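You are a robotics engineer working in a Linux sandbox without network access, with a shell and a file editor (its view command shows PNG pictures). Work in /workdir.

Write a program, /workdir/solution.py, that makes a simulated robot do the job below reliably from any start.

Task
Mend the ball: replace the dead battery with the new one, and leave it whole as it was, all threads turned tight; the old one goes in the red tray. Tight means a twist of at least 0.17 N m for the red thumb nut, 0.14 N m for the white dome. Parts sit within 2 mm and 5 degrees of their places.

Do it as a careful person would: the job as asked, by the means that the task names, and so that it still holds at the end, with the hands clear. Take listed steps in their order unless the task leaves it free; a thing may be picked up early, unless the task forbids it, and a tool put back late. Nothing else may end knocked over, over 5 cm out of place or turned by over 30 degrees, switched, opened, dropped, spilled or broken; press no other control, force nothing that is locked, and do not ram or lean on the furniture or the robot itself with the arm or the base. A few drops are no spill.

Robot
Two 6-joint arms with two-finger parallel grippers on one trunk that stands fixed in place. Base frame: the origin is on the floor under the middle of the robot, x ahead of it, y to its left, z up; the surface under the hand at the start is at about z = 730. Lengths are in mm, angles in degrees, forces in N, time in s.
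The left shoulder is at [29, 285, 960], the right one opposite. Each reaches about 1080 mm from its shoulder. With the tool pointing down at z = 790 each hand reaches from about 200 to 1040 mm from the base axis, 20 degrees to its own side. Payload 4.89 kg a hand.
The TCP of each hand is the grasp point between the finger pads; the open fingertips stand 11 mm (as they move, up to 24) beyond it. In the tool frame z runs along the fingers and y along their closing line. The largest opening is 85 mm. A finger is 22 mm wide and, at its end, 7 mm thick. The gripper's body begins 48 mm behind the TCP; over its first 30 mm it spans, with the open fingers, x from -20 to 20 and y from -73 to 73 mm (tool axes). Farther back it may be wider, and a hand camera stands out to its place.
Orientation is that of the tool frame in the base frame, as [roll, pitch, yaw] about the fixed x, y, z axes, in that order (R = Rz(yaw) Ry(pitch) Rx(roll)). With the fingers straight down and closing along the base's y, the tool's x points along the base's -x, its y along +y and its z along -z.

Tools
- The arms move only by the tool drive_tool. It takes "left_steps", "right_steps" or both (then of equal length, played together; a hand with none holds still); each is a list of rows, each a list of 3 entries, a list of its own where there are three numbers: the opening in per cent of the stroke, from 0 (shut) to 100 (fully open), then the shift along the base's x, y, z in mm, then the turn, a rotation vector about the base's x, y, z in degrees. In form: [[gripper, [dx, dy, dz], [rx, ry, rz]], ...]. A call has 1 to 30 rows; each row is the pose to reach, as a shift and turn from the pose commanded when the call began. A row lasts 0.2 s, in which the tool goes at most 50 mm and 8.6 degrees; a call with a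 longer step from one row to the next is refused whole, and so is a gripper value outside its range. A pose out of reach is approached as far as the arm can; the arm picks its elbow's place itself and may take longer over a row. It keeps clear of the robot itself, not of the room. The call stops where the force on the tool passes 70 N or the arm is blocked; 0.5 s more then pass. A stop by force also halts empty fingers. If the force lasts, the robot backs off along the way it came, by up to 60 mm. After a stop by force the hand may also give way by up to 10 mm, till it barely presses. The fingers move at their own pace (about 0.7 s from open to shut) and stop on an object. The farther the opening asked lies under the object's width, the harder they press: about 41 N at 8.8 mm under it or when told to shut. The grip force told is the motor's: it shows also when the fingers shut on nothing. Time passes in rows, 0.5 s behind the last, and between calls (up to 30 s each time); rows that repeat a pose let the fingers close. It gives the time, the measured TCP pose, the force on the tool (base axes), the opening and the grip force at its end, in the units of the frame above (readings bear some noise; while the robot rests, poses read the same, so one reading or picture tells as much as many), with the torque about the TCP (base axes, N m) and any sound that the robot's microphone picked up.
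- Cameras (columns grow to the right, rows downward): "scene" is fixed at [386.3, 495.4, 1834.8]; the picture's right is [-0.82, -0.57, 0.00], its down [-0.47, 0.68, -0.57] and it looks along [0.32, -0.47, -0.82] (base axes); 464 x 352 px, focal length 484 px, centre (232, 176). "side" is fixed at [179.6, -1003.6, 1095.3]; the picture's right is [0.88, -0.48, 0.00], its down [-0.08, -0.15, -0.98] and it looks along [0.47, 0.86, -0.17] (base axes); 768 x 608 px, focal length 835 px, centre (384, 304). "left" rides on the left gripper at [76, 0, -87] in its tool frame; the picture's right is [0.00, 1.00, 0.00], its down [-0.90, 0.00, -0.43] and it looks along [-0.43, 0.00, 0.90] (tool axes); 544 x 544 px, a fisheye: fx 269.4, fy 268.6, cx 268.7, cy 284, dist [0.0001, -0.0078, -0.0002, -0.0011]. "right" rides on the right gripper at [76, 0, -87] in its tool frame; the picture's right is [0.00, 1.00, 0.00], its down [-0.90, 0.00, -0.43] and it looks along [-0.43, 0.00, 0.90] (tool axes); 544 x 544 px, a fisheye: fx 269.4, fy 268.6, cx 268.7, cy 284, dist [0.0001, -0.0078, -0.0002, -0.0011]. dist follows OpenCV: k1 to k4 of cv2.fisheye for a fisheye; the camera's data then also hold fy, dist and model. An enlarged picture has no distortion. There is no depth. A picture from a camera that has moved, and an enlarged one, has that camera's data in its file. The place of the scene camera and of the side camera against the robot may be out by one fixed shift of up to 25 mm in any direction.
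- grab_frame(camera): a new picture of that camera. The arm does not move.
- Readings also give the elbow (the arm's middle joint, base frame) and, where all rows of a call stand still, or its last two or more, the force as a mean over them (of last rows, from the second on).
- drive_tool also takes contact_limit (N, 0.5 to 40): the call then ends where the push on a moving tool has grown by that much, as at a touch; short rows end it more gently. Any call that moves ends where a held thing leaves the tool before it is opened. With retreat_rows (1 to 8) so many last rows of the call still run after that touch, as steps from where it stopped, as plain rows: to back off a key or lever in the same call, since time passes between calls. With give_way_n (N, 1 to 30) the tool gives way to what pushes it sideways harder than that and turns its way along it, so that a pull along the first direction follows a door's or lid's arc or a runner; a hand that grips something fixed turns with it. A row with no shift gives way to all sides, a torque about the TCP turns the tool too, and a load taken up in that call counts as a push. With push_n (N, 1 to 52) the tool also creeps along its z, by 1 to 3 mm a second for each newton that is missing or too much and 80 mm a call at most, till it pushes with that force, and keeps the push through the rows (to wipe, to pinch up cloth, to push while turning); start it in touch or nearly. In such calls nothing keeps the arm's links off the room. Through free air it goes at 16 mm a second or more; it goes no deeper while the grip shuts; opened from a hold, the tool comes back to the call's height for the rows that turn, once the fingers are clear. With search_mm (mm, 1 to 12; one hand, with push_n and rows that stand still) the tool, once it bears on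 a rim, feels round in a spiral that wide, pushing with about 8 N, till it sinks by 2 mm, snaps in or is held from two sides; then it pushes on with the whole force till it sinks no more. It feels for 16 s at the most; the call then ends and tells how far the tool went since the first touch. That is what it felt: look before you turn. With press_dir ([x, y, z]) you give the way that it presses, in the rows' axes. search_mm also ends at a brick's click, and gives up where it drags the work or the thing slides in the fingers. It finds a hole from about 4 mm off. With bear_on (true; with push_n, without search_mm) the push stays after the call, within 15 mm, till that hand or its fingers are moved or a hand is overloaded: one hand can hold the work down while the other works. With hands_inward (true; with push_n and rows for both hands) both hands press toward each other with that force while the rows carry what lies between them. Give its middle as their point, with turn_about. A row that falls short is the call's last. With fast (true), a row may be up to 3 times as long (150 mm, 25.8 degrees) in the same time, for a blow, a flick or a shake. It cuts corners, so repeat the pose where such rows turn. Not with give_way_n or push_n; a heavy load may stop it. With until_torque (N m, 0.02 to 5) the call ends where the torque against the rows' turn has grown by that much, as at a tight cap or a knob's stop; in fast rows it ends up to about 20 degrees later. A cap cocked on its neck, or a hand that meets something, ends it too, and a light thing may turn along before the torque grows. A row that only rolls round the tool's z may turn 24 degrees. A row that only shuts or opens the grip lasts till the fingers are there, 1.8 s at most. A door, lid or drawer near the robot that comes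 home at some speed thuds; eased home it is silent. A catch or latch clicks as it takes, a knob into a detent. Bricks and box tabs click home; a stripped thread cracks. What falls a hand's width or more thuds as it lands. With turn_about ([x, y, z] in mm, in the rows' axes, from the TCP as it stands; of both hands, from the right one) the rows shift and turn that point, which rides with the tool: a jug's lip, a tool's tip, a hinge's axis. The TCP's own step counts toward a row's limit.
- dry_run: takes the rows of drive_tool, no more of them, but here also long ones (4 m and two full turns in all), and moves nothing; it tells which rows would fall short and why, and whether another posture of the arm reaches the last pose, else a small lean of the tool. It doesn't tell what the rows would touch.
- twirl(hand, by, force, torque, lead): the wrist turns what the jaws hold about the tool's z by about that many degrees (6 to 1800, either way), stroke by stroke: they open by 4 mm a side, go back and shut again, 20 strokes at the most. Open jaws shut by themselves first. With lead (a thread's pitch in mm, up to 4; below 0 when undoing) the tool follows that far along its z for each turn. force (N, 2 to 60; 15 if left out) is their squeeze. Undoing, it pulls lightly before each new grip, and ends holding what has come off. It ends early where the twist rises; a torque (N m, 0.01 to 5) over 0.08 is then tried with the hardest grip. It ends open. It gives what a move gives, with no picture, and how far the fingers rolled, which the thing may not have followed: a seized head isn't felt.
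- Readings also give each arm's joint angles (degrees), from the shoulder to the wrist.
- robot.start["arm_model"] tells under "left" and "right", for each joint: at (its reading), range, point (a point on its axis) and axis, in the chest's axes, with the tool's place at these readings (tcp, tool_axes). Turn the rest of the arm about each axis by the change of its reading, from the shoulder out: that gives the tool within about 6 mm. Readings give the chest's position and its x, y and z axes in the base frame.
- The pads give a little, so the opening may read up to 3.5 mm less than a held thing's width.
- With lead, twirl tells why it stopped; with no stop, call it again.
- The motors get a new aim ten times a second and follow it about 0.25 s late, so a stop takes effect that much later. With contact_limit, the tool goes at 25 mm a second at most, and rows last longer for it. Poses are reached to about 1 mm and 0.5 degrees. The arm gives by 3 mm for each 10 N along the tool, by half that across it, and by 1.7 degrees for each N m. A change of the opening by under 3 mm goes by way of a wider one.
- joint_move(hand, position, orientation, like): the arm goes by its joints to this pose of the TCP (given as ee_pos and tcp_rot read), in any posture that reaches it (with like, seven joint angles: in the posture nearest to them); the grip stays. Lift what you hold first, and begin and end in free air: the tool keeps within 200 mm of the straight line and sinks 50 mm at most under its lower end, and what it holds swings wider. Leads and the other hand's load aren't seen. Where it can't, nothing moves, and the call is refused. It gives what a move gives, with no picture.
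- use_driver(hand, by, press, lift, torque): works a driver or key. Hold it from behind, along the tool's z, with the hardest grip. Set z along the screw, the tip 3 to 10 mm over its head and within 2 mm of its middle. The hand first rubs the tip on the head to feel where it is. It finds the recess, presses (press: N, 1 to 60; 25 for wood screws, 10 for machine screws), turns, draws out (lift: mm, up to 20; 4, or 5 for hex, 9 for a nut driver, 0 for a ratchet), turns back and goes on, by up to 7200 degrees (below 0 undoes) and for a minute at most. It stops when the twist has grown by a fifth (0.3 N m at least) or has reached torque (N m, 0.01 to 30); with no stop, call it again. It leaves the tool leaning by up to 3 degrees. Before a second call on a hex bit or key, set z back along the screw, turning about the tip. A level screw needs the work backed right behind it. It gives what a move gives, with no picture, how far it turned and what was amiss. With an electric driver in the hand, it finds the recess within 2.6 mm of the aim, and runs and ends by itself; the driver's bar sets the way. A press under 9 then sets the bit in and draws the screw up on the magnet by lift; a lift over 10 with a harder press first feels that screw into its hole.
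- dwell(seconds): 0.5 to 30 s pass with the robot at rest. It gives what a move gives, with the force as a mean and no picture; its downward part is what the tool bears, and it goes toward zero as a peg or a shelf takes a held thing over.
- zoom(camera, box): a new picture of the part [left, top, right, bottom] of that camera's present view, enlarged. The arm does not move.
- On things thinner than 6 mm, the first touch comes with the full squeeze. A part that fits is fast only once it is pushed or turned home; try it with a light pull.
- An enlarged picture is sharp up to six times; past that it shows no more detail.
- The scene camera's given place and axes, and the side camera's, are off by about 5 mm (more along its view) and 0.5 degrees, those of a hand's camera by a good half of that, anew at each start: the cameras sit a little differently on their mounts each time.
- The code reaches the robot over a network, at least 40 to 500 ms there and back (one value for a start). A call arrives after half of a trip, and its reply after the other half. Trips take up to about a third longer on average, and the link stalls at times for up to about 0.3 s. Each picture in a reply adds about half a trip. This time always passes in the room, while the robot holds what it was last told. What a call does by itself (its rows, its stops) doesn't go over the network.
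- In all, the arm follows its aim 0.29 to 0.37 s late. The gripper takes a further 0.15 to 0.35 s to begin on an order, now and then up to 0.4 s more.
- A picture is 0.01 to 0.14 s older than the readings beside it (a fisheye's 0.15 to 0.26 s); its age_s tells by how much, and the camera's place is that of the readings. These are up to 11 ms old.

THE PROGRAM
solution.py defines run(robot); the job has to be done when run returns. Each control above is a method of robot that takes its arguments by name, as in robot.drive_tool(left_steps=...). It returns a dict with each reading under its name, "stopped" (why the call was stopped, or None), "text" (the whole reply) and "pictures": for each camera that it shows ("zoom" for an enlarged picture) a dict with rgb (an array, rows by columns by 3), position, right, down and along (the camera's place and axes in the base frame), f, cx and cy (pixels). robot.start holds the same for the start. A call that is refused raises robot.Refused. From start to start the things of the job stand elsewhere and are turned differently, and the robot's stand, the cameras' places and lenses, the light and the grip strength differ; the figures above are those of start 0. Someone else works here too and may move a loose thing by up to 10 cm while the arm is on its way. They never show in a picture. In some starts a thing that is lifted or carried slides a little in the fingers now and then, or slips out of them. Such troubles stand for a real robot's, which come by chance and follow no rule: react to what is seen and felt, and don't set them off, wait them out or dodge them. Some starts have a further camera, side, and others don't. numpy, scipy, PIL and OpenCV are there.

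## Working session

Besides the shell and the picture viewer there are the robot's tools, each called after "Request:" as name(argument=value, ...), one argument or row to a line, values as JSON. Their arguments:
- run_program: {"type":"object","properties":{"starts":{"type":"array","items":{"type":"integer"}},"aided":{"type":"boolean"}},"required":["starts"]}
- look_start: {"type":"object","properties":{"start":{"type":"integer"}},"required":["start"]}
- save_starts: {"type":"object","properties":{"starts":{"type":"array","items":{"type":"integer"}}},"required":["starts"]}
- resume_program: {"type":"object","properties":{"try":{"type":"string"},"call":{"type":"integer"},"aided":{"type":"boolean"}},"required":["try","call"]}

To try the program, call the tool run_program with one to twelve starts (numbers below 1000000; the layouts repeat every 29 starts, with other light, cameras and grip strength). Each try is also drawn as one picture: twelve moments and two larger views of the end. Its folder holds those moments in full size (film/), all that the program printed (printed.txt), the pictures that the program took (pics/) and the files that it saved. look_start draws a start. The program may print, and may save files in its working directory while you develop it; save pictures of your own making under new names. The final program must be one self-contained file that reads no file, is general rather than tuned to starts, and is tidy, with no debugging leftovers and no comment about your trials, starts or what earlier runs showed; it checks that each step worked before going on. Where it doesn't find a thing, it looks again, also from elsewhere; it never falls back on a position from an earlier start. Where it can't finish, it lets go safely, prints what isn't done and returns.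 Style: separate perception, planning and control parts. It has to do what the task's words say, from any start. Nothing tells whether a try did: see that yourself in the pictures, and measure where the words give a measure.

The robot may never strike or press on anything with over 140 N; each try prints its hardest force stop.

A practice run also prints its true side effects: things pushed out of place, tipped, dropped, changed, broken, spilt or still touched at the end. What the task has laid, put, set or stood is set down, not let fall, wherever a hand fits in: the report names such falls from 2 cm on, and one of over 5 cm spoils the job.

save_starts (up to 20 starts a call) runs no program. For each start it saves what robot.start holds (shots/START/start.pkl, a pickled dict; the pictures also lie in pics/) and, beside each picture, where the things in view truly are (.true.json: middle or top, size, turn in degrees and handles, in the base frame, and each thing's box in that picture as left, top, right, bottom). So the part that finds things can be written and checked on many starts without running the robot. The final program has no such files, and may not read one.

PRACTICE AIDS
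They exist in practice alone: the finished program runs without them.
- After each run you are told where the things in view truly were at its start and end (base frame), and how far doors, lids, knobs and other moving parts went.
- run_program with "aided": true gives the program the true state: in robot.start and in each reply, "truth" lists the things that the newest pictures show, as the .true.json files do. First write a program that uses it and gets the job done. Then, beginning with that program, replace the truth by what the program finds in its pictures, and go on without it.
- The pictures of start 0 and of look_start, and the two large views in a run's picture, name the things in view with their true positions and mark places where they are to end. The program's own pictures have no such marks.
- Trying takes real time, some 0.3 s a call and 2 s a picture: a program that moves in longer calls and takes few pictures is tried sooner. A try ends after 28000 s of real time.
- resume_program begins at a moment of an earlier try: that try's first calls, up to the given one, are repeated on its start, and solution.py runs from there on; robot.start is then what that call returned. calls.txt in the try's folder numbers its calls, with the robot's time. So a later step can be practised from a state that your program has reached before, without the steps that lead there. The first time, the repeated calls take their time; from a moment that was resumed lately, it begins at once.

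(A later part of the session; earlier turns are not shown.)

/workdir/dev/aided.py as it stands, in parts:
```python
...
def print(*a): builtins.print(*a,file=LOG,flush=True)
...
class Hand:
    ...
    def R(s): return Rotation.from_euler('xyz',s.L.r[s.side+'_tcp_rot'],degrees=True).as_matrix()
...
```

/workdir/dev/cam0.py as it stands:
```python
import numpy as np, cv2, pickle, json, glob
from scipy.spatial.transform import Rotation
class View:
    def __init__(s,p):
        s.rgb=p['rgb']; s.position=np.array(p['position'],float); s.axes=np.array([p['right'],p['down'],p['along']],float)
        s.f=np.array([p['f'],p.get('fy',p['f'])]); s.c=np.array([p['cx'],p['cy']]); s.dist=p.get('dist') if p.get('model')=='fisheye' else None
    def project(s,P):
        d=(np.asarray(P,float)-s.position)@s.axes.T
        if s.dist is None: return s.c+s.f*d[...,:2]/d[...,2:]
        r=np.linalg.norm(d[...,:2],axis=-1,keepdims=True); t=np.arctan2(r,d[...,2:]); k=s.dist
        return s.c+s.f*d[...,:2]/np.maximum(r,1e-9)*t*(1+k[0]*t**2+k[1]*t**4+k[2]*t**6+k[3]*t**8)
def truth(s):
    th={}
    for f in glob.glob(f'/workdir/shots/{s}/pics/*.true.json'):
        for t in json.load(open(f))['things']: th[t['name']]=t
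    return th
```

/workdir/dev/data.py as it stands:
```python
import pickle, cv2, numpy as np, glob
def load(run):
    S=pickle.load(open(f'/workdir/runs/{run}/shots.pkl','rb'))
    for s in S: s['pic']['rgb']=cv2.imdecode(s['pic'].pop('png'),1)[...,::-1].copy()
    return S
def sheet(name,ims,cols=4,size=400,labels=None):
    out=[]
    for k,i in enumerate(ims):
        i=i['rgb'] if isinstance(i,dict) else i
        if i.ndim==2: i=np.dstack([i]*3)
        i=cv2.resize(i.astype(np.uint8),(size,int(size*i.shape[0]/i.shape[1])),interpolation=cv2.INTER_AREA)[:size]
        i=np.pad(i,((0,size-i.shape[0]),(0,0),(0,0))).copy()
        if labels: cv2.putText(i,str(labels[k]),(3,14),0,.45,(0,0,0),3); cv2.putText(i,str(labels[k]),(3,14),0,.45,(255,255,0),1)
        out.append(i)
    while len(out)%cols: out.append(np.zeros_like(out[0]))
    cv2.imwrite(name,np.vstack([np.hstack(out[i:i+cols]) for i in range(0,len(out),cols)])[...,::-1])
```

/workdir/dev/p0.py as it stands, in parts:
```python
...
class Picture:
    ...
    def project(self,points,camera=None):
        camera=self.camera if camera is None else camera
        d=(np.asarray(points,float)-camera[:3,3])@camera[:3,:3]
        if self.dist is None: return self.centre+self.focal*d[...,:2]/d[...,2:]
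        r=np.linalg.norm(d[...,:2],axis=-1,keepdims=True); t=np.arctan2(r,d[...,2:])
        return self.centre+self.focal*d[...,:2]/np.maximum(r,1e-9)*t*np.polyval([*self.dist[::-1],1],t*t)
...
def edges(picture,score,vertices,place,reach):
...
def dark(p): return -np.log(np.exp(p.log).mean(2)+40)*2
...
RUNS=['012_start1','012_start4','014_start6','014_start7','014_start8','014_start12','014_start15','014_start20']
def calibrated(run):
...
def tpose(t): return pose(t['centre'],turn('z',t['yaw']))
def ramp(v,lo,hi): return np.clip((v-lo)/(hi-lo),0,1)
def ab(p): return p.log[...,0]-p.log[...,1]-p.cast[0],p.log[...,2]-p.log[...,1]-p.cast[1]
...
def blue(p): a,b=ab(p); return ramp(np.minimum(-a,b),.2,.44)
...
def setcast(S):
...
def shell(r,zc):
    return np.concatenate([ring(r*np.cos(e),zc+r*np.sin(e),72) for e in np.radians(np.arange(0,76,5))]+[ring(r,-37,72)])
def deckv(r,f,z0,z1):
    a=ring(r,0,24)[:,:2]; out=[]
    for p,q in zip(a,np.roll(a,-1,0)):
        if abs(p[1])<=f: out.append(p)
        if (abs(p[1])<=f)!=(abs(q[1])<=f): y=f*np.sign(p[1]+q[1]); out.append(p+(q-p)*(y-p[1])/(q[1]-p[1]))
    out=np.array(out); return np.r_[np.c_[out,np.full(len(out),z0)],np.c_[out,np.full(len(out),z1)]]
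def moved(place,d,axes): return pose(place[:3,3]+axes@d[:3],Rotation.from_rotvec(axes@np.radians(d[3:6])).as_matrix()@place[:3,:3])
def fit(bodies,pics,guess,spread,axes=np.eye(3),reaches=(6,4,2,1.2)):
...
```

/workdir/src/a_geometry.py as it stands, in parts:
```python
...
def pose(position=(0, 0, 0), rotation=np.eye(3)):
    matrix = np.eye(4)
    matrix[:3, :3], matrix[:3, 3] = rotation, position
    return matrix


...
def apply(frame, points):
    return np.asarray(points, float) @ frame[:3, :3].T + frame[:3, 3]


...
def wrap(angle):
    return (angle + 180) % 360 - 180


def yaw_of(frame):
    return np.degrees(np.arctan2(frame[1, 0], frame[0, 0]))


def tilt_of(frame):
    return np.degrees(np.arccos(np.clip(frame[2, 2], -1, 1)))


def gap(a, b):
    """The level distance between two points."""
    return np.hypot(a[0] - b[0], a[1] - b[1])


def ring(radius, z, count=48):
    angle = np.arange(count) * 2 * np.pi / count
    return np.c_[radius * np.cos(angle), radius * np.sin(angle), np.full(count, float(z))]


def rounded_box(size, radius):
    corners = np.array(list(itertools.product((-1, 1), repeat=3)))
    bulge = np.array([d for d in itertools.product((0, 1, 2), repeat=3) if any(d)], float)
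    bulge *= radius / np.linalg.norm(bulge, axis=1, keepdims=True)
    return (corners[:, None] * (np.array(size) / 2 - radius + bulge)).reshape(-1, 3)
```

```bash
cd /workdir; cat > /tmp/t6.py <<'E'
exec(open('/workdir/dev/p0.py').read())
B={'red thumb nut':[(np.r_[ring(12.2,6),ring(12.2,-2.5)],red)],'new battery':[(rounded_box((62.8,15.9,28.3),3.5),green)],'dead battery':[(rounded_box((62.4,15.9,27.8),3.5),purple)],
'electronics deck':[(deckv(44.3,38.25,-8,-6.5),blue)],'white dome':[(np.r_[ring(15.6,37),ring(15.6,21.2)],dark),(shell(60.1,-37),white)]}
rng=np.random.default_rng(1); R={}; bad=[];lab=[]; ang=[]
for run in RUNS:
    for s in setcast(calibrated(run)):
        p=s['P']
        if p.dist is not None or ' ' not in s['tag']: continue
        k,n=s['tag'].split(' ',1); t=s['truth'][n]
        if t['tilt']>8: continue
        T=tpose(t); held=k in('gripped','off','carried','above','down'); rnd='dome' in n or 'nut' in n
        g=moved(T,np.r_[rng.uniform(-2,2,3),0,0,rng.uniform(-3,3)],np.eye(3))
        if held: m,q,E,r=fit(B[n],[p],g,np.array([4,4,4,1,5,.01 if rnd else 5]),p.tool[:3,:3])
        else: m,q,E,r=fit(B[n],[p],g,np.array([4,4,4,.01,.01,.01 if rnd else 5]))
        e=np.r_[p.tool[:3,:3].T@(m[:3,3]-T[:3,3]),0 if rnd else wrap(yaw_of(m)-t['yaw']),tilt_of(m)-t['tilt'],q]
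        R.setdefault((n,held),[]).append(e)
        if 'deck' in n and not held and q>.8: ang.append(np.c_[np.degrees(np.arctan2(E[0][1][:,1],E[0][1][:,0])),r])
        if np.abs(e[:3]).max()>1.8 or abs(e[3:5]).max()>2.2 or q<.55:
            print(run,s['tag'],e); im=p.rgb.copy()
            for _,P,N,Q,d in E:
                for a,b in zip(Q,p.project(apply(m,P))): cv2.circle(im,tuple(int(v) for v in a),3,(255,255,0),-1); cv2.circle(im,tuple(int(v) for v in b),2,(0,255,255),-1)
            bad.append(im); lab.append(run[4:]+' '+s['tag'])
for k,v in R.items(): v=np.array(v); print(k,len(v),'med',np.median(v,0),'sd',v.std(0),'minq %.2f'%v[:,5].min())
a=np.concatenate(ang); print([ (k,round(float(np.median(a[(a[:,0]>=k)&(a[:,0]<k+2.5),1])),2)) for k in np.arange(-60,60,2.5)])
if bad: sheet('/tmp/v/a.png',bad[:24],6,300,lab)
E
time python3 /tmp/t6.py
```

```text
012_start1 off red thumb nut [-1.91  0.31  1.37  0.    2.3   0.96]
012_start1 carried dead battery [ 0.55  0.17 -0.05  0.42  2.93  1.  ]
012_start1 above new battery [ 0.75  0.19  0.39 -0.01  2.27  0.98]
012_start1 down new battery [-1.62  0.81 -0.25  0.22  3.26  0.86]
012_start4 carried red thumb nut [-9.4   0.09  9.21  0.   11.55  0.95]
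012_start4 hover electronics deck [-1.63 -0.05  1.87  0.43  0.    0.9 ]
012_start4 hover dead battery [-1.94 -0.73  1.16 -0.32  0.    0.97]
012_start4 gripped dead battery [-3.42  0.25  2.15  0.29 -0.48  0.88]
012_start4 parked dead battery [ 0.22 -0.22 -2.37  0.16  0.    1.  ]
012_start4 down new battery [-1.56  0.06 -0.78 -0.13  7.07  0.93]
012_start4 seated new battery [-1.46  0.44  2.2  -0.38  0.    0.78]
012_start4 down electronics deck [-1.34 -0.13  1.47  0.82  2.82  0.82]
012_start4 gripped red thumb nut [-1.27  0.59  1.8   0.    0.24  0.92]
014_start6 carried red thumb nut [-1.96 -0.48  2.44  0.    0.2   0.89]
014_start6 parked red thumb nut [-1.65 -0.11  2.82  0.    0.    0.67]
014_start6 gripped electronics deck [-0.5  -0.32  0.68  0.49  2.23  0.9 ]
014_start6 around dead battery [-3.16 -0.66  2.33  0.86 -2.    0.97]
014_start6 gripped dead battery [-2.78  0.01  1.99  1.16  0.54  0.97]
014_start7 around dead battery [-5.34 -0.15  4.04  0.49 -2.    0.79]
014_start7 gripped dead battery [-3.9  -0.04  0.57  0.56  6.95  0.81]
014_start7 carried dead battery [-0.1   0.32 -0.24  0.95  3.16  0.98]
014_start7 parked dead battery [-0.02 -0.06 -1.85  0.27  0.    1.  ]
014_start7 above new battery [ 0.08 -0.08 -0.09  0.71  2.67  0.98]
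014_start7 down new battery [-0.88 -0.26 -0.8   0.44  5.77  0.95]
014_start7 hover electronics deck [-0.37 -1.55  0.12  2.22 -7.    0.58]
014_start7 around electronics deck [-0.28 -1.63  1.6   2.3  -7.    0.6 ]
014_start8 gripped electronics deck [-1.01  0.08  0.79  0.75  3.18  0.88]
014_start8 carried electronics deck [-0.23 -0.39 -0.33 -0.04  2.35  0.9 ]
014_start8 around dead battery [-5.82 -1.11  4.82  0.82 -1.    0.88]
014_start8 gripped dead battery [-3.65 -0.21  1.7   0.64  1.51  0.83]
014_start8 carried dead battery [ 0.35  0.55 -0.49  0.86  3.72  1.  ]
014_start8 parked dead battery [ 0.79  0.6  -2.21  0.15  0.    0.97]
014_start8 above new battery [-0.03 -0.35 -0.94 -0.31  3.64  0.95]
014_start8 down new battery [-0.67  0.43 -2.29 -0.59  7.65  0.93]
014_start8 seated new battery [ 1.64  0.11 -2.79  0.04  0.    0.89]
014_start8 above electronics deck [-1.35  0.08  0.58 -0.14  2.26  0.85]
014_start8 down electronics deck [-0.53 -0.1   1.02  0.11  4.19  0.84]
014_start8 hover white dome [-0.42  0.2   0.77  0.    0.    0.52]
014_start8 around white dome [-0.69  0.56  0.9   0.    0.    0.53]
014_start8 around white dome [-0.58  0.55  0.84  0.    0.    0.52]
014_start8 around white dome [-0.67  0.38  0.67  0.    0.    0.52]
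014_start8 hover white dome [-0.36  0.6   0.82  0.    0.    0.54]
014_start8 around white dome [-0.59  0.55  0.82  0.    0.    0.51]
014_start12 carried red thumb nut [-1.81 -0.05  1.5   0.    0.37  0.95]
014_start12 around dead battery [-3.9   0.05  2.28 -0.21 -2.    0.88]
014_start12 gripped dead battery [-2.81  0.91  1.19 -0.14 -0.61  0.9 ]
014_start15 off red thumb nut [-0.64 -0.26  0.84  0.    2.67  0.96]
014_start15 around dead battery [-4.08  0.94  3.75 -1.   -2.    0.83]
014_start15 gripped dead battery [-1.85  0.33  1.06 -0.34  0.96  0.85]
014_start15 carried dead battery [-0.51  0.22  1.19 -0.37  5.31  0.92]
014_start15 parked dead battery [-5.3   0.69  7.21 -0.04  0.    0.87]
014_start15 hover dead battery [-2.56 -0.05  3.84  0.33  0.    0.88]
014_start15 around dead battery [-2.06  0.09  5.85  0.46  0.    0.89]
014_start15 gripped dead battery [-0.6  -0.02  2.26 -0.38  6.07  1.  ]
014_start15 parked dead battery [ 0.88 -0.13 -2.01  0.23  0.    1.  ]
014_start15 above new battery [ 0.19  0.05 -0.84 -0.41  2.37  1.  ]
014_start15 down new battery [-1.36 -0.88 -0.86 -0.29  7.05  0.84]
014_start15 down electronics deck [-0.99 -0.2   0.88 -0.35  2.53  0.89]
014_start15 above red thumb nut [-0.67  0.21  0.58  0.   -2.85  0.95]
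014_start15 above red thumb nut [-0.42 -0.18  1.01  0.   -2.86  0.92]
014_start20 carried red thumb nut [-1.42  0.03  2.14  0.    0.49  0.89]
014_start20 around dead battery [-2.69  0.98  1.5  -0.41 -2.    0.9 ]
014_start20 gripped dead battery [-2.29 -0.16  0.96 -0.38  1.27  0.78]
014_start20 above new battery [ 0.28 -0.01 -0.02 -0.34  2.52  0.98]
014_start20 down new battery [-0.96 -0.24 -1.05 -0.83  4.56  0.86]
014_start20 down electronics deck [-0.3  -0.56  0.88  0.67  2.8   0.82]
014_start20 tight red thumb nut [-1.84  0.32  2.41  0.    0.    0.84]
('white dome', False) 42 med [-0.28  0.14  0.34  0.    0.    0.81] sd [0.37 0.33 0.41 0.   0.   0.15] minq 0.51
('white dome', True) 41 med [-0.02 -0.12  0.26  0.    0.47  0.8 ] sd [0.33 0.31 0.43 0.   0.4  0.07] minq 0.66
('red thumb nut', False) 37 med [-0.48  0.01  0.36  0.    0.    0.89] sd [0.48 0.32 0.9  0.   0.   0.05] minq 0.67
('red thumb nut', True) 45 med [-0.89  0.09  0.85  0.    0.44  0.93] sd [1.35 0.33 1.37 0.   1.99 0.04] minq 0.83
('electronics deck', False) 42 med [-0.99 -0.03  0.63  0.43  0.    0.9 ] sd [0.43 0.46 0.52 0.55 1.49 0.08] minq 0.58
('electronics deck', True) 41 med [-0.98 -0.11  0.55  0.43  0.89  0.9 ] sd [0.43 0.3  0.42 0.44 1.12 0.03] minq 0.81
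('dead battery', False) 24 med [-1.14 -0.09  1.04  0.21  0.    0.95] sd [2.04 0.52 2.62 0.49 0.82 0.06] minq 0.79
('dead battery', True) 17 med [-0.6   0.17  0.96  0.32  1.55  0.97] sd [1.7  0.29 1.13 0.5  2.11 0.08] minq 0.78
('new battery', False) 25 med [ 0.03  0.15 -0.07  0.02  0.    1.  ] sd [0.6  0.41 0.9  0.34 0.   0.08] minq 0.74
('new battery', True) 30 med [-0.15 -0.08 -0.17 -0.11  1.29  1.  ] sd [0.67 0.36 0.75 0.42 2.12 0.05] minq 0.84
[(np.float64(-60.0), 0.08), (np.float64(-57.5), 0.04), (np.float64(-55.0), 0.04), (np.float64(-52.5), 0.04), (np.float64(-50.0), 0.03), (np.float64(-47.5), 0.03), (np.float64(-45.0), -0.01), (np.float64(-42.5), -0.02), (np.float64(-40.0), -0.02), (np.float64(-37.5), -0.21), (np.float64(-35.0), -0.23), (np.float64(-32.5), -0.01), (np.float64(-30.0), -0.3), (np.float64(-27.5), -0.03), (np.float64(-25.0), -0.04), (np.float64(-22.5), -0.04), (np.float64(-20.0), -0.04), (np.float64(-17.5), -0.01), (np.float64(-15.0), -0.04), (np.float64(-12.5), -0.03), (np.float64(-10.0), -0.04), (np.float64(-7.5), -0.02), (np.float64(-5.0), -0.03), (np.float64(-2.5), -0.0), (np.float64(0.0), -0.02), (np.float64(2.5), -0.03), (np.float64(5.0), -0.02), (np.float64(7.5), -0.01), (np.float64(10.0), -0.0), (np.float64(12.5), -0.01), (np.float64(15.0), -0.0), (np.float64(17.5), 0.0), (np.float64(20.0), 0.01), (np.float64(22.5), 0.02), (np.float64(25.0), 0.01), (np.float64(27.5), 0.01), (np.float64(30.0), 0.02), (np.float64(32.5), 0.03), (np.float64(35.0), nan), (np.float64(37.5), 0.03), (np.float64(40.0), 0.08), (np.float64(42.5), 0.09), (np.float64(45.0), 0.04), (np.float64(47.5), 0.02), (np.float64(50.0), 0.03), (np.float64(52.5), 0.06), (np.float64(55.0), 0.08), (np.float64(57.5), 0.12)]
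numpy/_core/fromnumeric.py:3860: RuntimeWarning: Mean of empty slice.
  return _methods._mean(a, axis=axis, dtype=dtype,
numpy/_core/_methods.py:144: RuntimeWarning: invalid value encountered in scalar divide
  ret = ret.dtype.type(ret / rcount)

real	0m26.098s
user	0m25.329s
sys	0m0.956s
```

View /tmp/v/a.png

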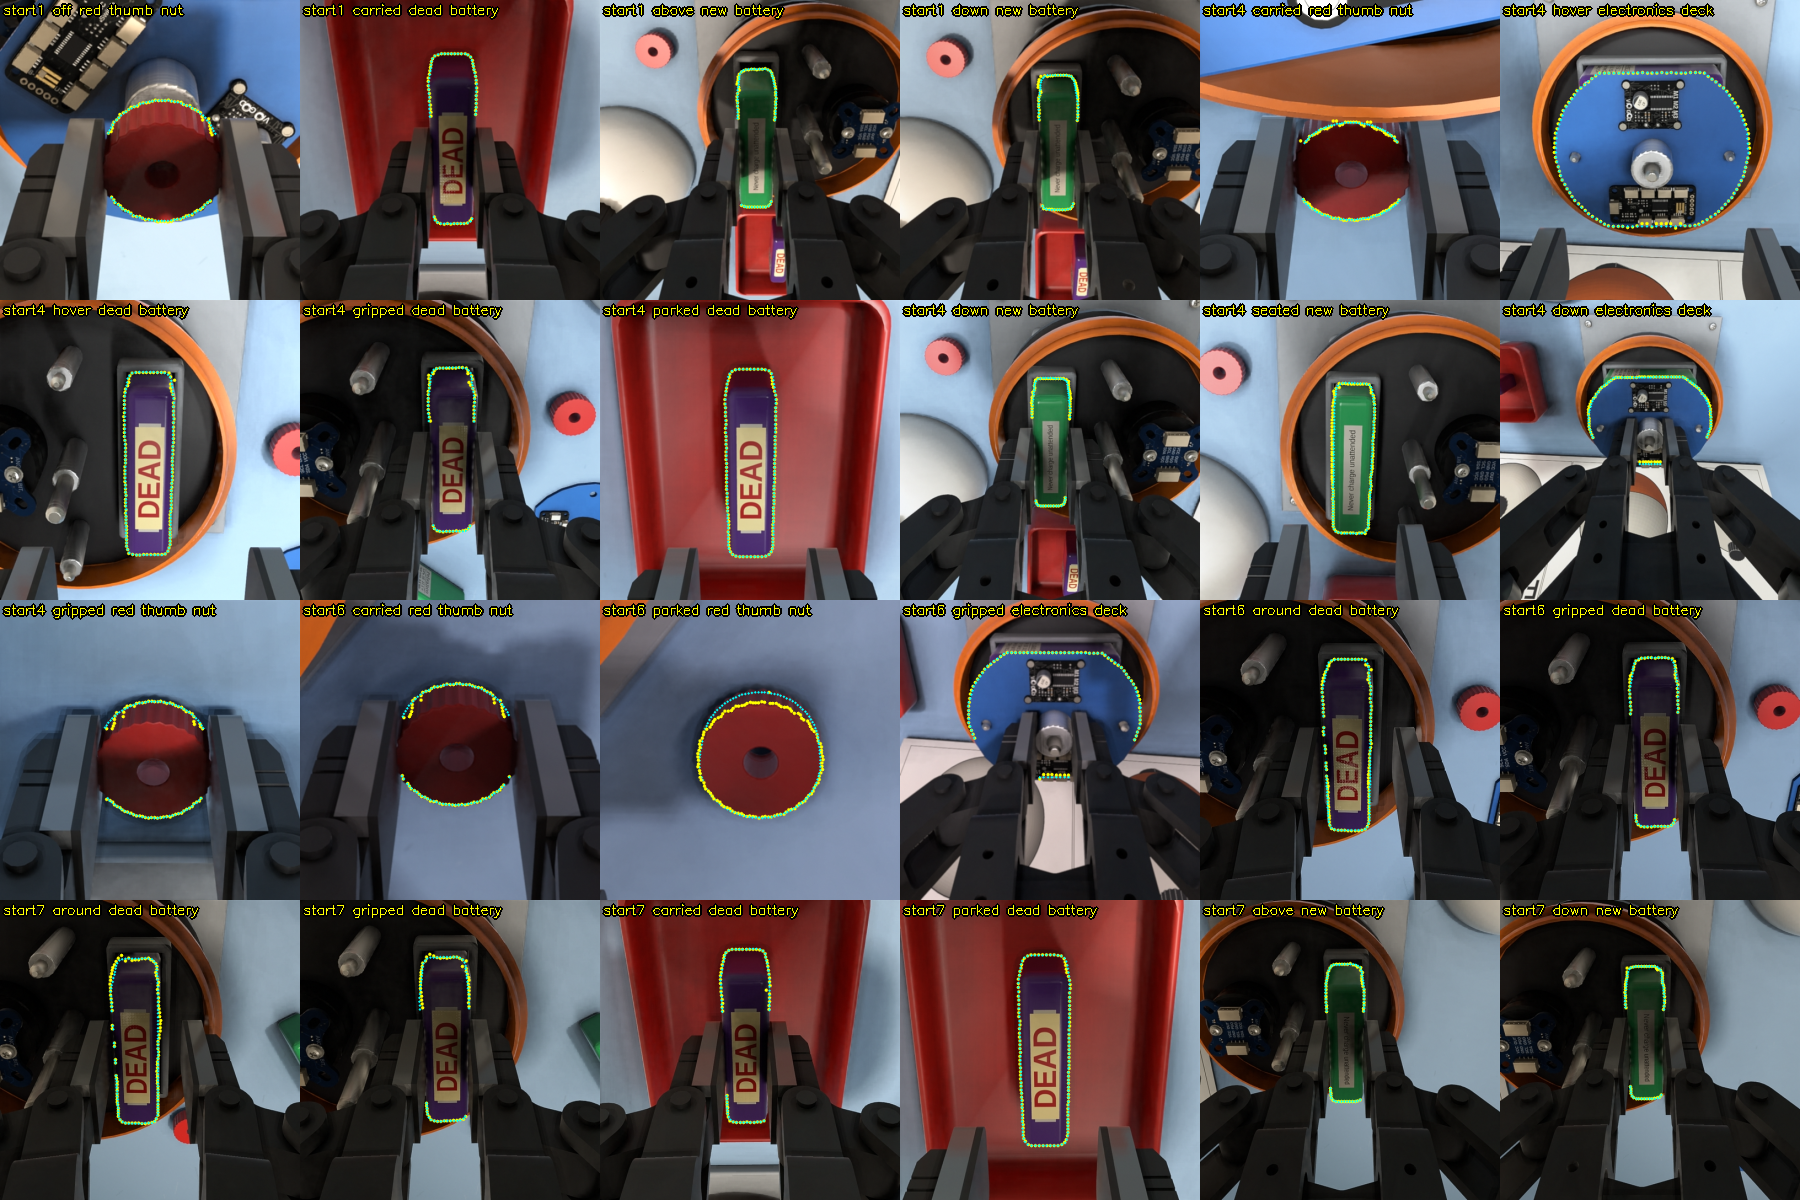

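```bash
cd /workdir; cat > /tmp/t7.py <<'E'
exec(open('/workdir/dev/p0.py').read())
def top(p,T,z,half,res=400):
    g=np.linspace(-half,half,res); X,Y=np.meshgrid(g,-g); u=p.project(apply(T,np.dstack([X,Y,0*X+z]))).astype(np.float32)
    im=cv2.remap(p.rgb,u[...,0],u[...,1],cv2.INTER_LINEAR)
    for k in range(-60,61,10):
        c=int((k+half)/(2*half)*(res-1)); cv2.line(im,(c,0),(c,8 if k else res),(255,255,0)); cv2.line(im,(0,c),(8 if k else res,c),(255,255,0))
    return im
ims=[];lab=[]
for run in ['014_start15','014_start20']:
    S=setcast(calibrated(run)); B=np.array(S[0]['truth']['white dome']['centre'])*[1,1,0]
    f=lambda t:[s for s in S if s['tag']==t and s['P'].dist is None][-1]
    s=f('empty'); ims.append(top(s['P'],pose(B),791,50)); lab.append('empty z791 +-50')
    s=f('empty'); ims.append(top(s['P'],pose(B),803,50)); lab.append('empty z803 +-50')
    s=f('hover new battery'); ims.append(top(s['P'],tpose(s['truth']['new battery']),14,40)); lab.append('new top +-40')
    s=f('hover electronics deck'); ims.append(top(s['P'],tpose(s['truth']['electronics deck']),-6,50)); lab.append('deck +-50')
    if run=='014_start15': ims.pop(); lab.pop(); s=f('seated new battery'); ims.append(top(s['P'],pose(B),819,50)); lab.append('seated z819')
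    else:
        ims[-3]=top(f('bare')['P'],pose(B),819,50); lab[-3]='bare z819'
sheet('/tmp/v/a.png',ims,4,400,lab)
E
python3 /tmp/t7.py
```

```text
(no output)
```

View /tmp/v/a.png

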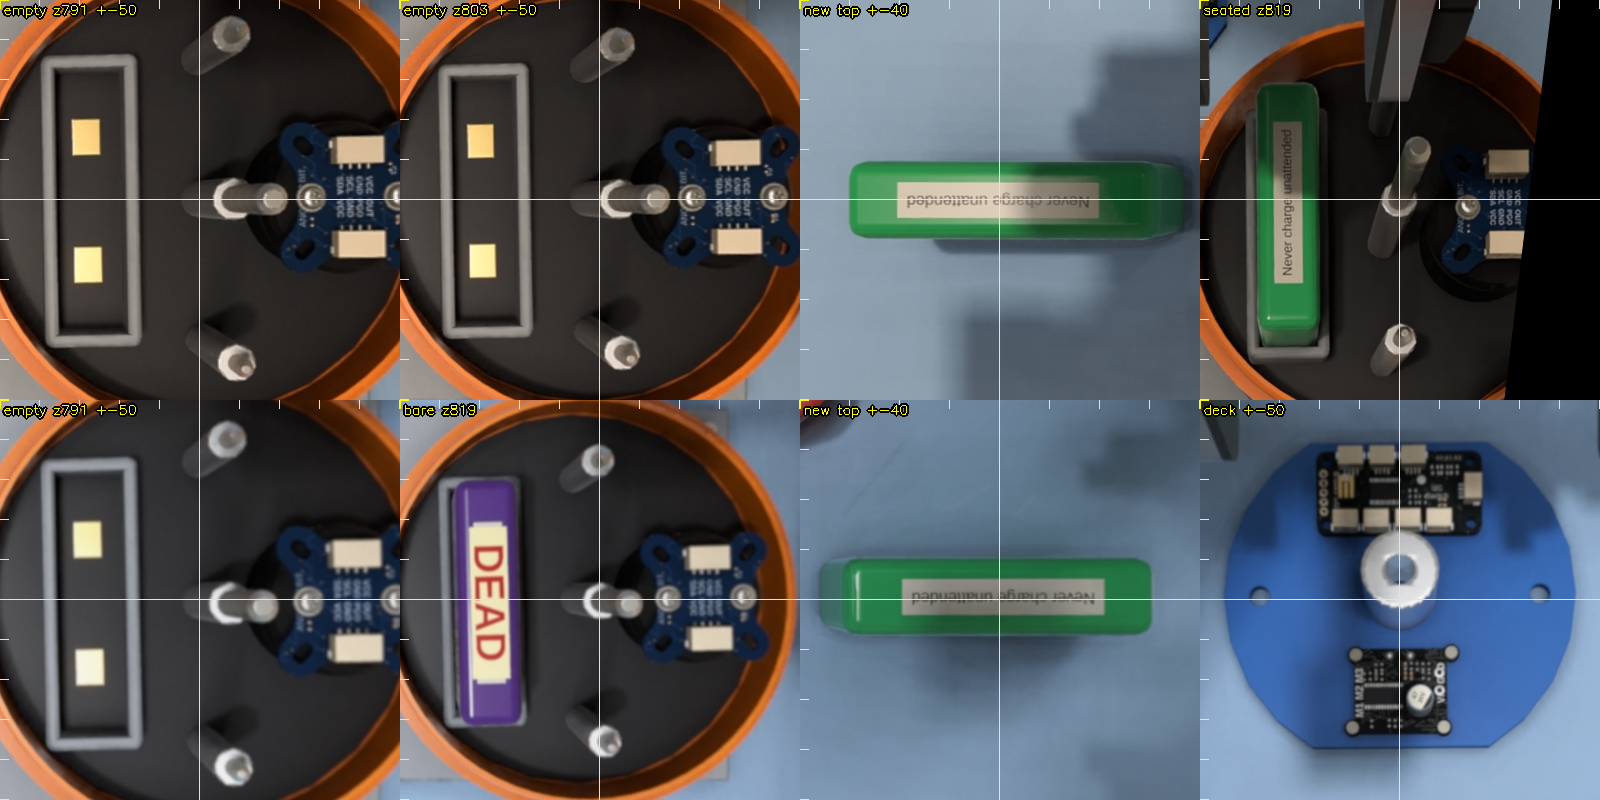

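```bash
cd /workdir; cat >> dev/p0.py <<'E'
def patch(l,w,z,x=0,y=0): return np.array([[x+a*l/2,y+b*w/2,z] for a in(-1,1) for b in(-1,1)],float)
def notgreen(p): a,b=ab(p); return 1-ramp(np.minimum(-a-1.1*b,-1.5*a),.3,.9)
def deepred(p): a,b=ab(p); return ramp(a-1.8*abs(b),.3,1.1)*1.5
def notred(p): return -deepred(p)
def notblue(p): return 1-blue(p)
def bright(p): return -dark(p)
E
cat > /tmp/t8.py <<'E'
exec(open('/workdir/dev/p0.py').read())
D={}
for run in RUNS:
    G={}
    for s in setcast(calibrated(run)):
        if s['P'].dist is None and s['tag'].split()[0] in('hover','around','parked','tight'):
            n=s['tag'].split(' ',1)[1]; t=s['truth'][n]
            if 'battery' in n and t['centre'][2]>746: continue
            if t['tilt']<1: s['P'].rgb=None; G.setdefault((n,*t['centre'],t['yaw']),[]).append((s['P'],t))
    for k,v in G.items():
        if len(v)>=2 and len(D.setdefault(k[0],[]))<12: D[k[0]].append(v[:3])
def dims(n,make,d0):
    d=np.array(d0,float); items=[]
    for g in D[n]:
        t=g[0][1]; m,q,E,r=fit(make(d),[p for p,_ in g],tpose(t),np.array([3,3,.01,.01,.01,2]))
        if q>.4 and gap(m[:3,3],t['centre'])<3: items.append([[p for p,_ in g],m,t])
    for it in range(3):
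        rows=[];rhs=[];kind=[]
        for i,(ps,m,t) in enumerate(items):
          for p in ps:
           for bi,(V,f) in enumerate(make(d)):
            P,N,Q,dr=edges(p,f(p),V,m,1.2)
            def sup(d,m): return (p.project(apply(m,make(d)[bi][0]))@N.T).max(0)
            b=sup(d,m); J=np.zeros((len(b),len(d)+3*len(items)))
            for k in range(len(d)): J[:,k]=(sup(d+.05*np.eye(len(d))[k],m)-b)/.05
            for j,k in enumerate((0,1,5)): J[:,len(d)+3*i+j]=(sup(d,moved(m,.05*np.eye(6)[k],np.eye(3)))-b)/.05
            ok=dr>.15; rows.append(J[ok]); rhs.append(((Q*N).sum(1)-b)[ok]); kind+= [bi]*ok.sum()
        A=np.concatenate(rows); y=np.concatenate(rhs); x=np.zeros(A.shape[1])
        for _ in range(5):
            W=1/np.sqrt(1+((y-A@x)/.25)**2); x=np.linalg.solve((A*W[:,None]**2).T@A+np.eye(A.shape[1])*1.,(A*W[:,None]**2).T@y)
        d+=x[:len(d)]
        for i,it_ in enumerate(items): it_[1]=moved(it_[1],np.r_[x[len(d)+3*i:len(d)+3*i+2],0,0,0,x[len(d)+3*i+2]],np.eye(3))
    kind=np.array(kind)
    print(n,len(items),d,'mad',[(int((kind==k).sum()),round(float(np.median(abs(y-A@x)[kind==k])),2)) for k in range(kind.max()+1)],'xy err',np.array([m[:2,3]-t['centre'][:2] for _,m,t in items]).mean(0))
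dims('red thumb nut',lambda d:[(np.r_[ring(d[0],d[2]),ring(d[0],d[1])],red),(ring(d[3],d[2]),deepred),(ring(d[4],d[2]),notred)],[12.2,-3,6,12.1,3.3])
dims('electronics deck',lambda d:[(deckv(d[0],d[1],d[3],d[2]),blue),(ring(d[4],d[2])+[d[5],0,0],notblue),(ring(d[4],d[2])-[d[5],0,0],notblue)],[44,38,-6,-8,2.3,35])
dims('new battery',lambda d:[(rounded_box(d[:3],d[3]),green),(patch(d[4],d[5],d[6]),notgreen)],[63,16,28,3.5,40.3,7.2,14])
dims('dead battery',lambda d:[(rounded_box(d[:3],d[3]),purple)],[63,16,28,3.5])
dims('white dome',lambda d:[(shell(*d[:2]),white),(np.r_[ring(d[2],d[3]),ring(d[2],d[4])],dark)],[60.1,-37,15.6,37,21.2])
E
python3 /tmp/t8.py
```

```text
red thumb nut 12 [12.27 -1.52  6.18 12.23  3.34] mad [(3233, 0.19), (3233, 0.14), (3164, 0.12)] xy err [ 0.05 -0.  ]
electronics deck 12 [44.14 38.2  -6.85 -6.45  2.2  35.05] mad [(2561, 0.13), (2092, 0.12), (2032, 0.15)] xy err [ 0.39 -0.  ]
new battery 8 [63.04 15.83 28.08  3.52 40.57  7.29 14.08] mad [(2010, 0.16), (2036, 0.17)] xy err [0.04 0.02]
dead battery 1 [62.45 15.2  28.23  3.4 ] mad [(346, 0.19)] xy err [ 0.27 -0.08]
white dome 12 [ 59.82 -35.72  15.53  36.72  21.62] mad [(2359, 0.14), (3333, 0.22)] xy err [0.07 0.07]
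```

```bash
cd /workdir; cat > /tmp/t9.py <<'E'
exec(open('/workdir/dev/p0.py').read())
from cam0 import truth
import pickle
for s in range(29):
    T=truth(s); r=lambda n:[int(gap(T[n]['centre'],(60,y))) for y in(420,-420)]
    st=pickle.load(open(f'shots/{s}/start.pkl','rb'))
    print(s,'ball',T['white dome']['centre'][:2],r('white dome'),'bat',T['new battery']['centre'][:2],T['new battery']['yaw'],r('new battery'),'tray',T['red tray']['centre'][:2],r('red tray'),np.round(st['left_ee_pos']).astype(int),np.round(st['right_ee_pos']).astype(int))
ims=[];lab=[]
for run in ['014_start6','013_start7','014_start7']:
    S=load(run)
    for i,s in enumerate(S):
        if s['tag'].startswith('slip '): ims.append(s['pic']); lab.append(run+s['tag'])
    ims.append(S[-1]['pic']); lab.append(S[-1]['tag'])
sheet('/tmp/v/a.png',ims,4,440,lab)
E
python3 /tmp/t9.py
```

```text
0 ball [821.0, -10.0] [874, 864] bat [765.0, 148.0] 143.0 [755, 905] tray [821.0, -190.0] [975, 794] [ 532  175 1095] [ 636 -276 1027]
1 ball [771.0, 40.0] [806, 846] bat [696.0, 229.0] 46.0 [664, 908] tray [771.0, -140.0] [905, 764] [ 651  348 1068] [ 538 -158 1064]
2 ball [821.0, -10.0] [874, 864] bat [794.0, 203.0] -165.0 [765, 962] tray [821.0, -190.0] [975, 794] [ 532  176 1100] [ 671 -354 1039]
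3 ball [821.0, 90.0] [829, 916] bat [779.0, 314.0] 168.0 [726, 1027] tray [821.0, -90.0] [916, 829] [ 568  254 1097] [ 548 -116 1062]
4 ball [871.0, -60.0] [942, 887] bat [852.0, 116.0] -43.0 [848, 956] tray [871.0, -240.0] [1045, 830] [ 561  207 1051] [ 681 -330 1053]
5 ball [771.0, 90.0] [783, 874] bat [766.0, 313.0] -4.0 [714, 1017] tray [771.0, -90.0] [874, 783] [ 630  424 1013] [ 651 -128 1028]
6 ball [821.0, 40.0] [850, 889] bat [734.0, 239.0] -112.0 [697, 942] tray [821.0, -140.0] [944, 810] [ 521  207 1076] [ 517 -217 1046]Traceback (most recent call last):
  File "/tmp/t9.py", line 7, in <module>
    print(s,'ball',T['white dome']['centre'][:2],r('white dome'),'bat',T['new battery']['centre'][:2],T['new battery']['yaw'],r('new battery'),'tray',T['red tray']['centre'][:2],r('red tray'),np.round(st['left_ee_pos']).astype(int),np.round(st['right_ee_pos']).astype(int))
                                                                                                                                                      ~^^^^^^^^^^^^
KeyError: 'red tray'
```

View /tmp/v/a.png

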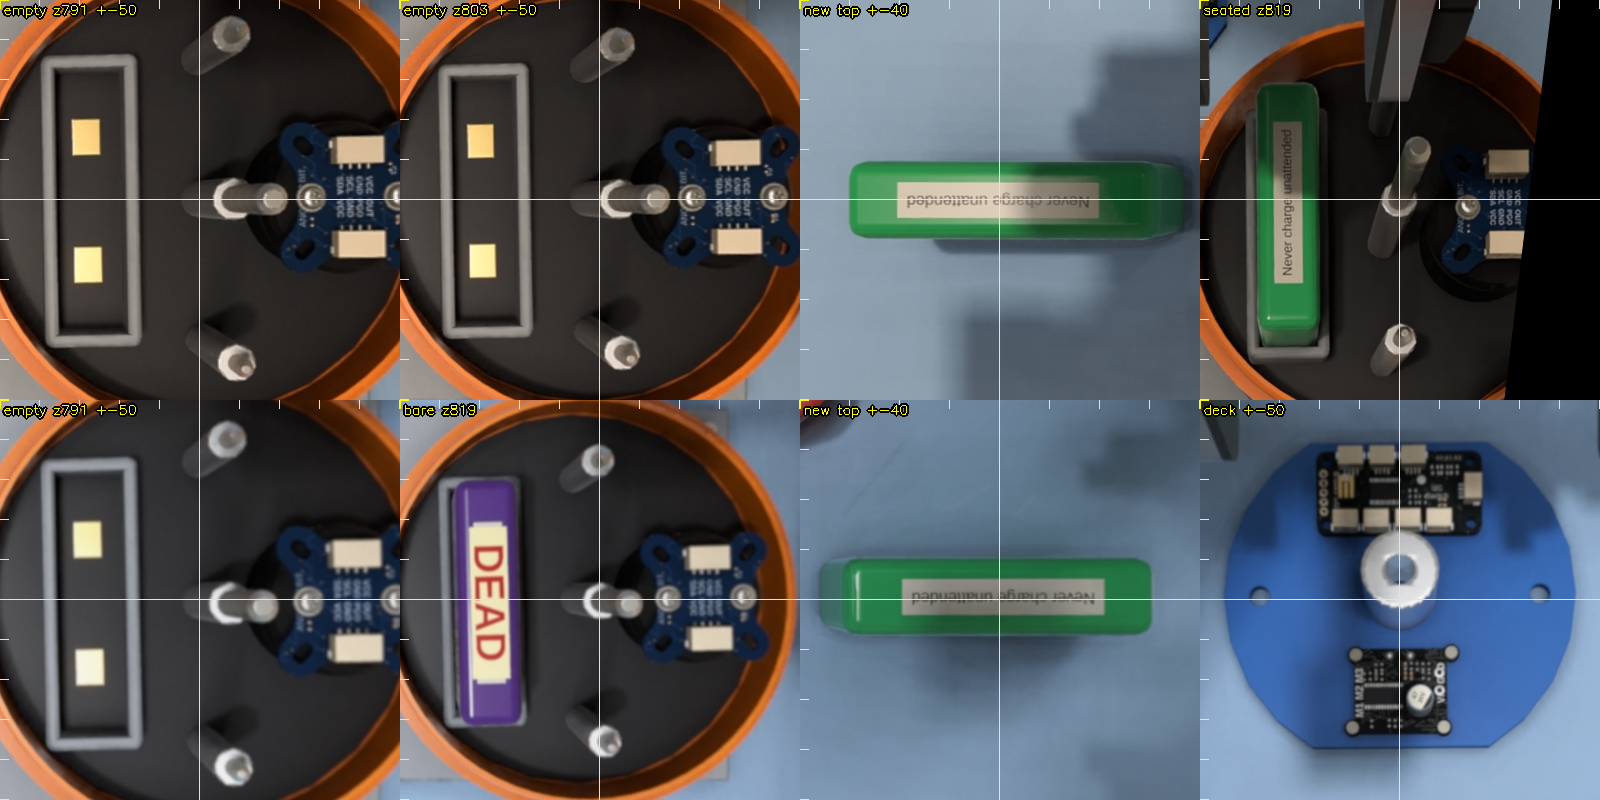

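```bash
cd /workdir; cat > /tmp/t9.py <<'E'
exec(open('/workdir/dev/p0.py').read())
from cam0 import truth
import pickle
for s in range(7,29):
    T=truth(s)
    f=lambda n:(T[n]['centre'][:2],[int(gap(T[n]['centre'],(60,y))) for y in(420,-420)]) if n in T else None
    st=pickle.load(open(f'shots/{s}/start.pkl','rb'))
    print(s,'ball',f('white dome'),'bat',f('new battery'),'tray',f('red tray'),np.round(st['left_ee_pos']).astype(int),np.round(st['right_ee_pos']).astype(int))
ims=[];lab=[]
for run in ['014_start6','013_start7','014_start7']:
    S=load(run)
    for i,s in enumerate(S):
        if s['tag'].startswith('slip '): ims.append(s['pic']); lab.append(run+s['tag'])
sheet('/tmp/v/a.png',ims,3,480,lab)
E
python3 /tmp/t9.py
```

```text
7 ball ([821.0, -60.0], [899, 841]) bat ([688.0, 0.0], [755, 755]) tray None [ 627  253 1077] [ 512 -227 1066]
8 ball ([771.0, -10.0], [830, 820]) bat ([636.0, 34.0], [693, 733]) tray ([771.0, -190.0], [936, 747]) [ 675  329 1021] [ 546 -233 1089]
9 ball ([771.0, 40.0], [806, 846]) bat ([787.0, 183.0], [764, 944]) tray ([771.0, -140.0], [905, 764]) [ 536  287 1100] [ 577 -190 1113]
10 ball ([821.0, -10.0], [874, 864]) bat ([851.0, 190.0], [823, 998]) tray ([821.0, -190.0], [975, 794]) [ 496  261 1085] [ 644 -227 1063]
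11 ball ([821.0, 140.0], [810, 944]) bat ([703.0, 116.0], [711, 837]) tray ([821.0, -40.0], [889, 850]) [ 491  270 1087] [ 533 -174 1043]
12 ball ([821.0, 90.0], [829, 916]) bat ([663.0, 53.0], [705, 766]) tray ([821.0, -90.0], [916, 829]) [ 682  288 1032] [ 584 -146 1080]
13 ball ([771.0, -60.0], [857, 796]) bat ([682.0, 166.0], [671, 854]) tray ([771.0, -240.0], [970, 733]) [ 569  171 1073] [ 664 -411 1098]
14 ball ([821.0, -10.0], [874, 864]) bat ([718.0, 149.0], [711, 869]) tray ([821.0, -190.0], [975, 794]) [ 602  246 1030] [ 691 -330 1021]
15 ball ([871.0, 90.0], [875, 958]) bat ([949.0, 210.0], [913, 1089]) tray None [ 498  256 1082] [ 535 -168 1090]
16 ball ([821.0, -60.0], [899, 841]) bat ([816.0, 79.0], [829, 905]) tray ([821.0, -240.0], [1007, 781]) [ 539  154 1053] [ 650 -272 1006]
17 ball ([771.0, 40.0], [806, 846]) bat ([675.0, 174.0], [662, 855]) tray ([771.0, -140.0], [905, 764]) [ 545  267 1009] [ 531 -180 1083]
18 ball ([771.0, 40.0], [806, 846]) bat ([778.0, 161.0], [763, 923]) tray ([771.0, -140.0], [905, 764]) [ 528  303 1035] [ 524 -197 1108]
19 ball ([771.0, 40.0], [806, 846]) bat ([780.0, 152.0], [768, 919]) tray ([771.0, -140.0], [905, 764]) [ 524  198 1101] [ 537 -160 1079]
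20 ball ([821.0, 90.0], [829, 916]) bat ([783.0, 271.0], [738, 1000]) tray ([673.0, 227.0], [642, 891]) [ 650  387 1036] [ 544 -132 1104]
21 ball ([771.0, -10.0], [830, 820]) bat ([636.0, 51.0], [684, 744]) tray ([771.0, -190.0], [936, 747]) [ 611  266 1081] [ 608 -318 1113]
22 ball ([771.0, 40.0], [806, 846]) bat ([701.0, 165.0], [689, 867]) tray None [ 586  245 1014] [ 649 -297 1108]
23 ball ([871.0, 90.0], [875, 958]) bat ([748.0, 162.0], [734, 901]) tray None [ 528  282 1031] [ 565 -242 1093]
24 ball ([771.0, 40.0], [806, 846]) bat ([787.0, 184.0], [764, 945]) tray ([771.0, -140.0], [905, 764]) [ 668  243 1070] [ 648 -214 1048]
25 ball ([871.0, 90.0], [875, 958]) bat ([769.0, 138.0], [763, 902]) tray None [ 506  241 1048] [ 608 -201 1100]
26 ball ([821.0, -10.0], [874, 864]) bat ([712.0, 145.0], [707, 862]) tray ([821.0, -190.0], [975, 794]) [ 521  208 1069] [ 693 -340 1018]
27 ball ([771.0, -10.0], [830, 820]) bat ([734.0, 162.0], [721, 890]) tray ([771.0, -190.0], [936, 747]) [ 530  182 1063] [ 628 -216 1107]
28 ball ([821.0, 90.0], [829, 916]) bat ([868.0, 274.0], [821, 1065]) tray ([821.0, -90.0], [916, 829]) [ 568  386 1074] [ 647 -232 1069]
```

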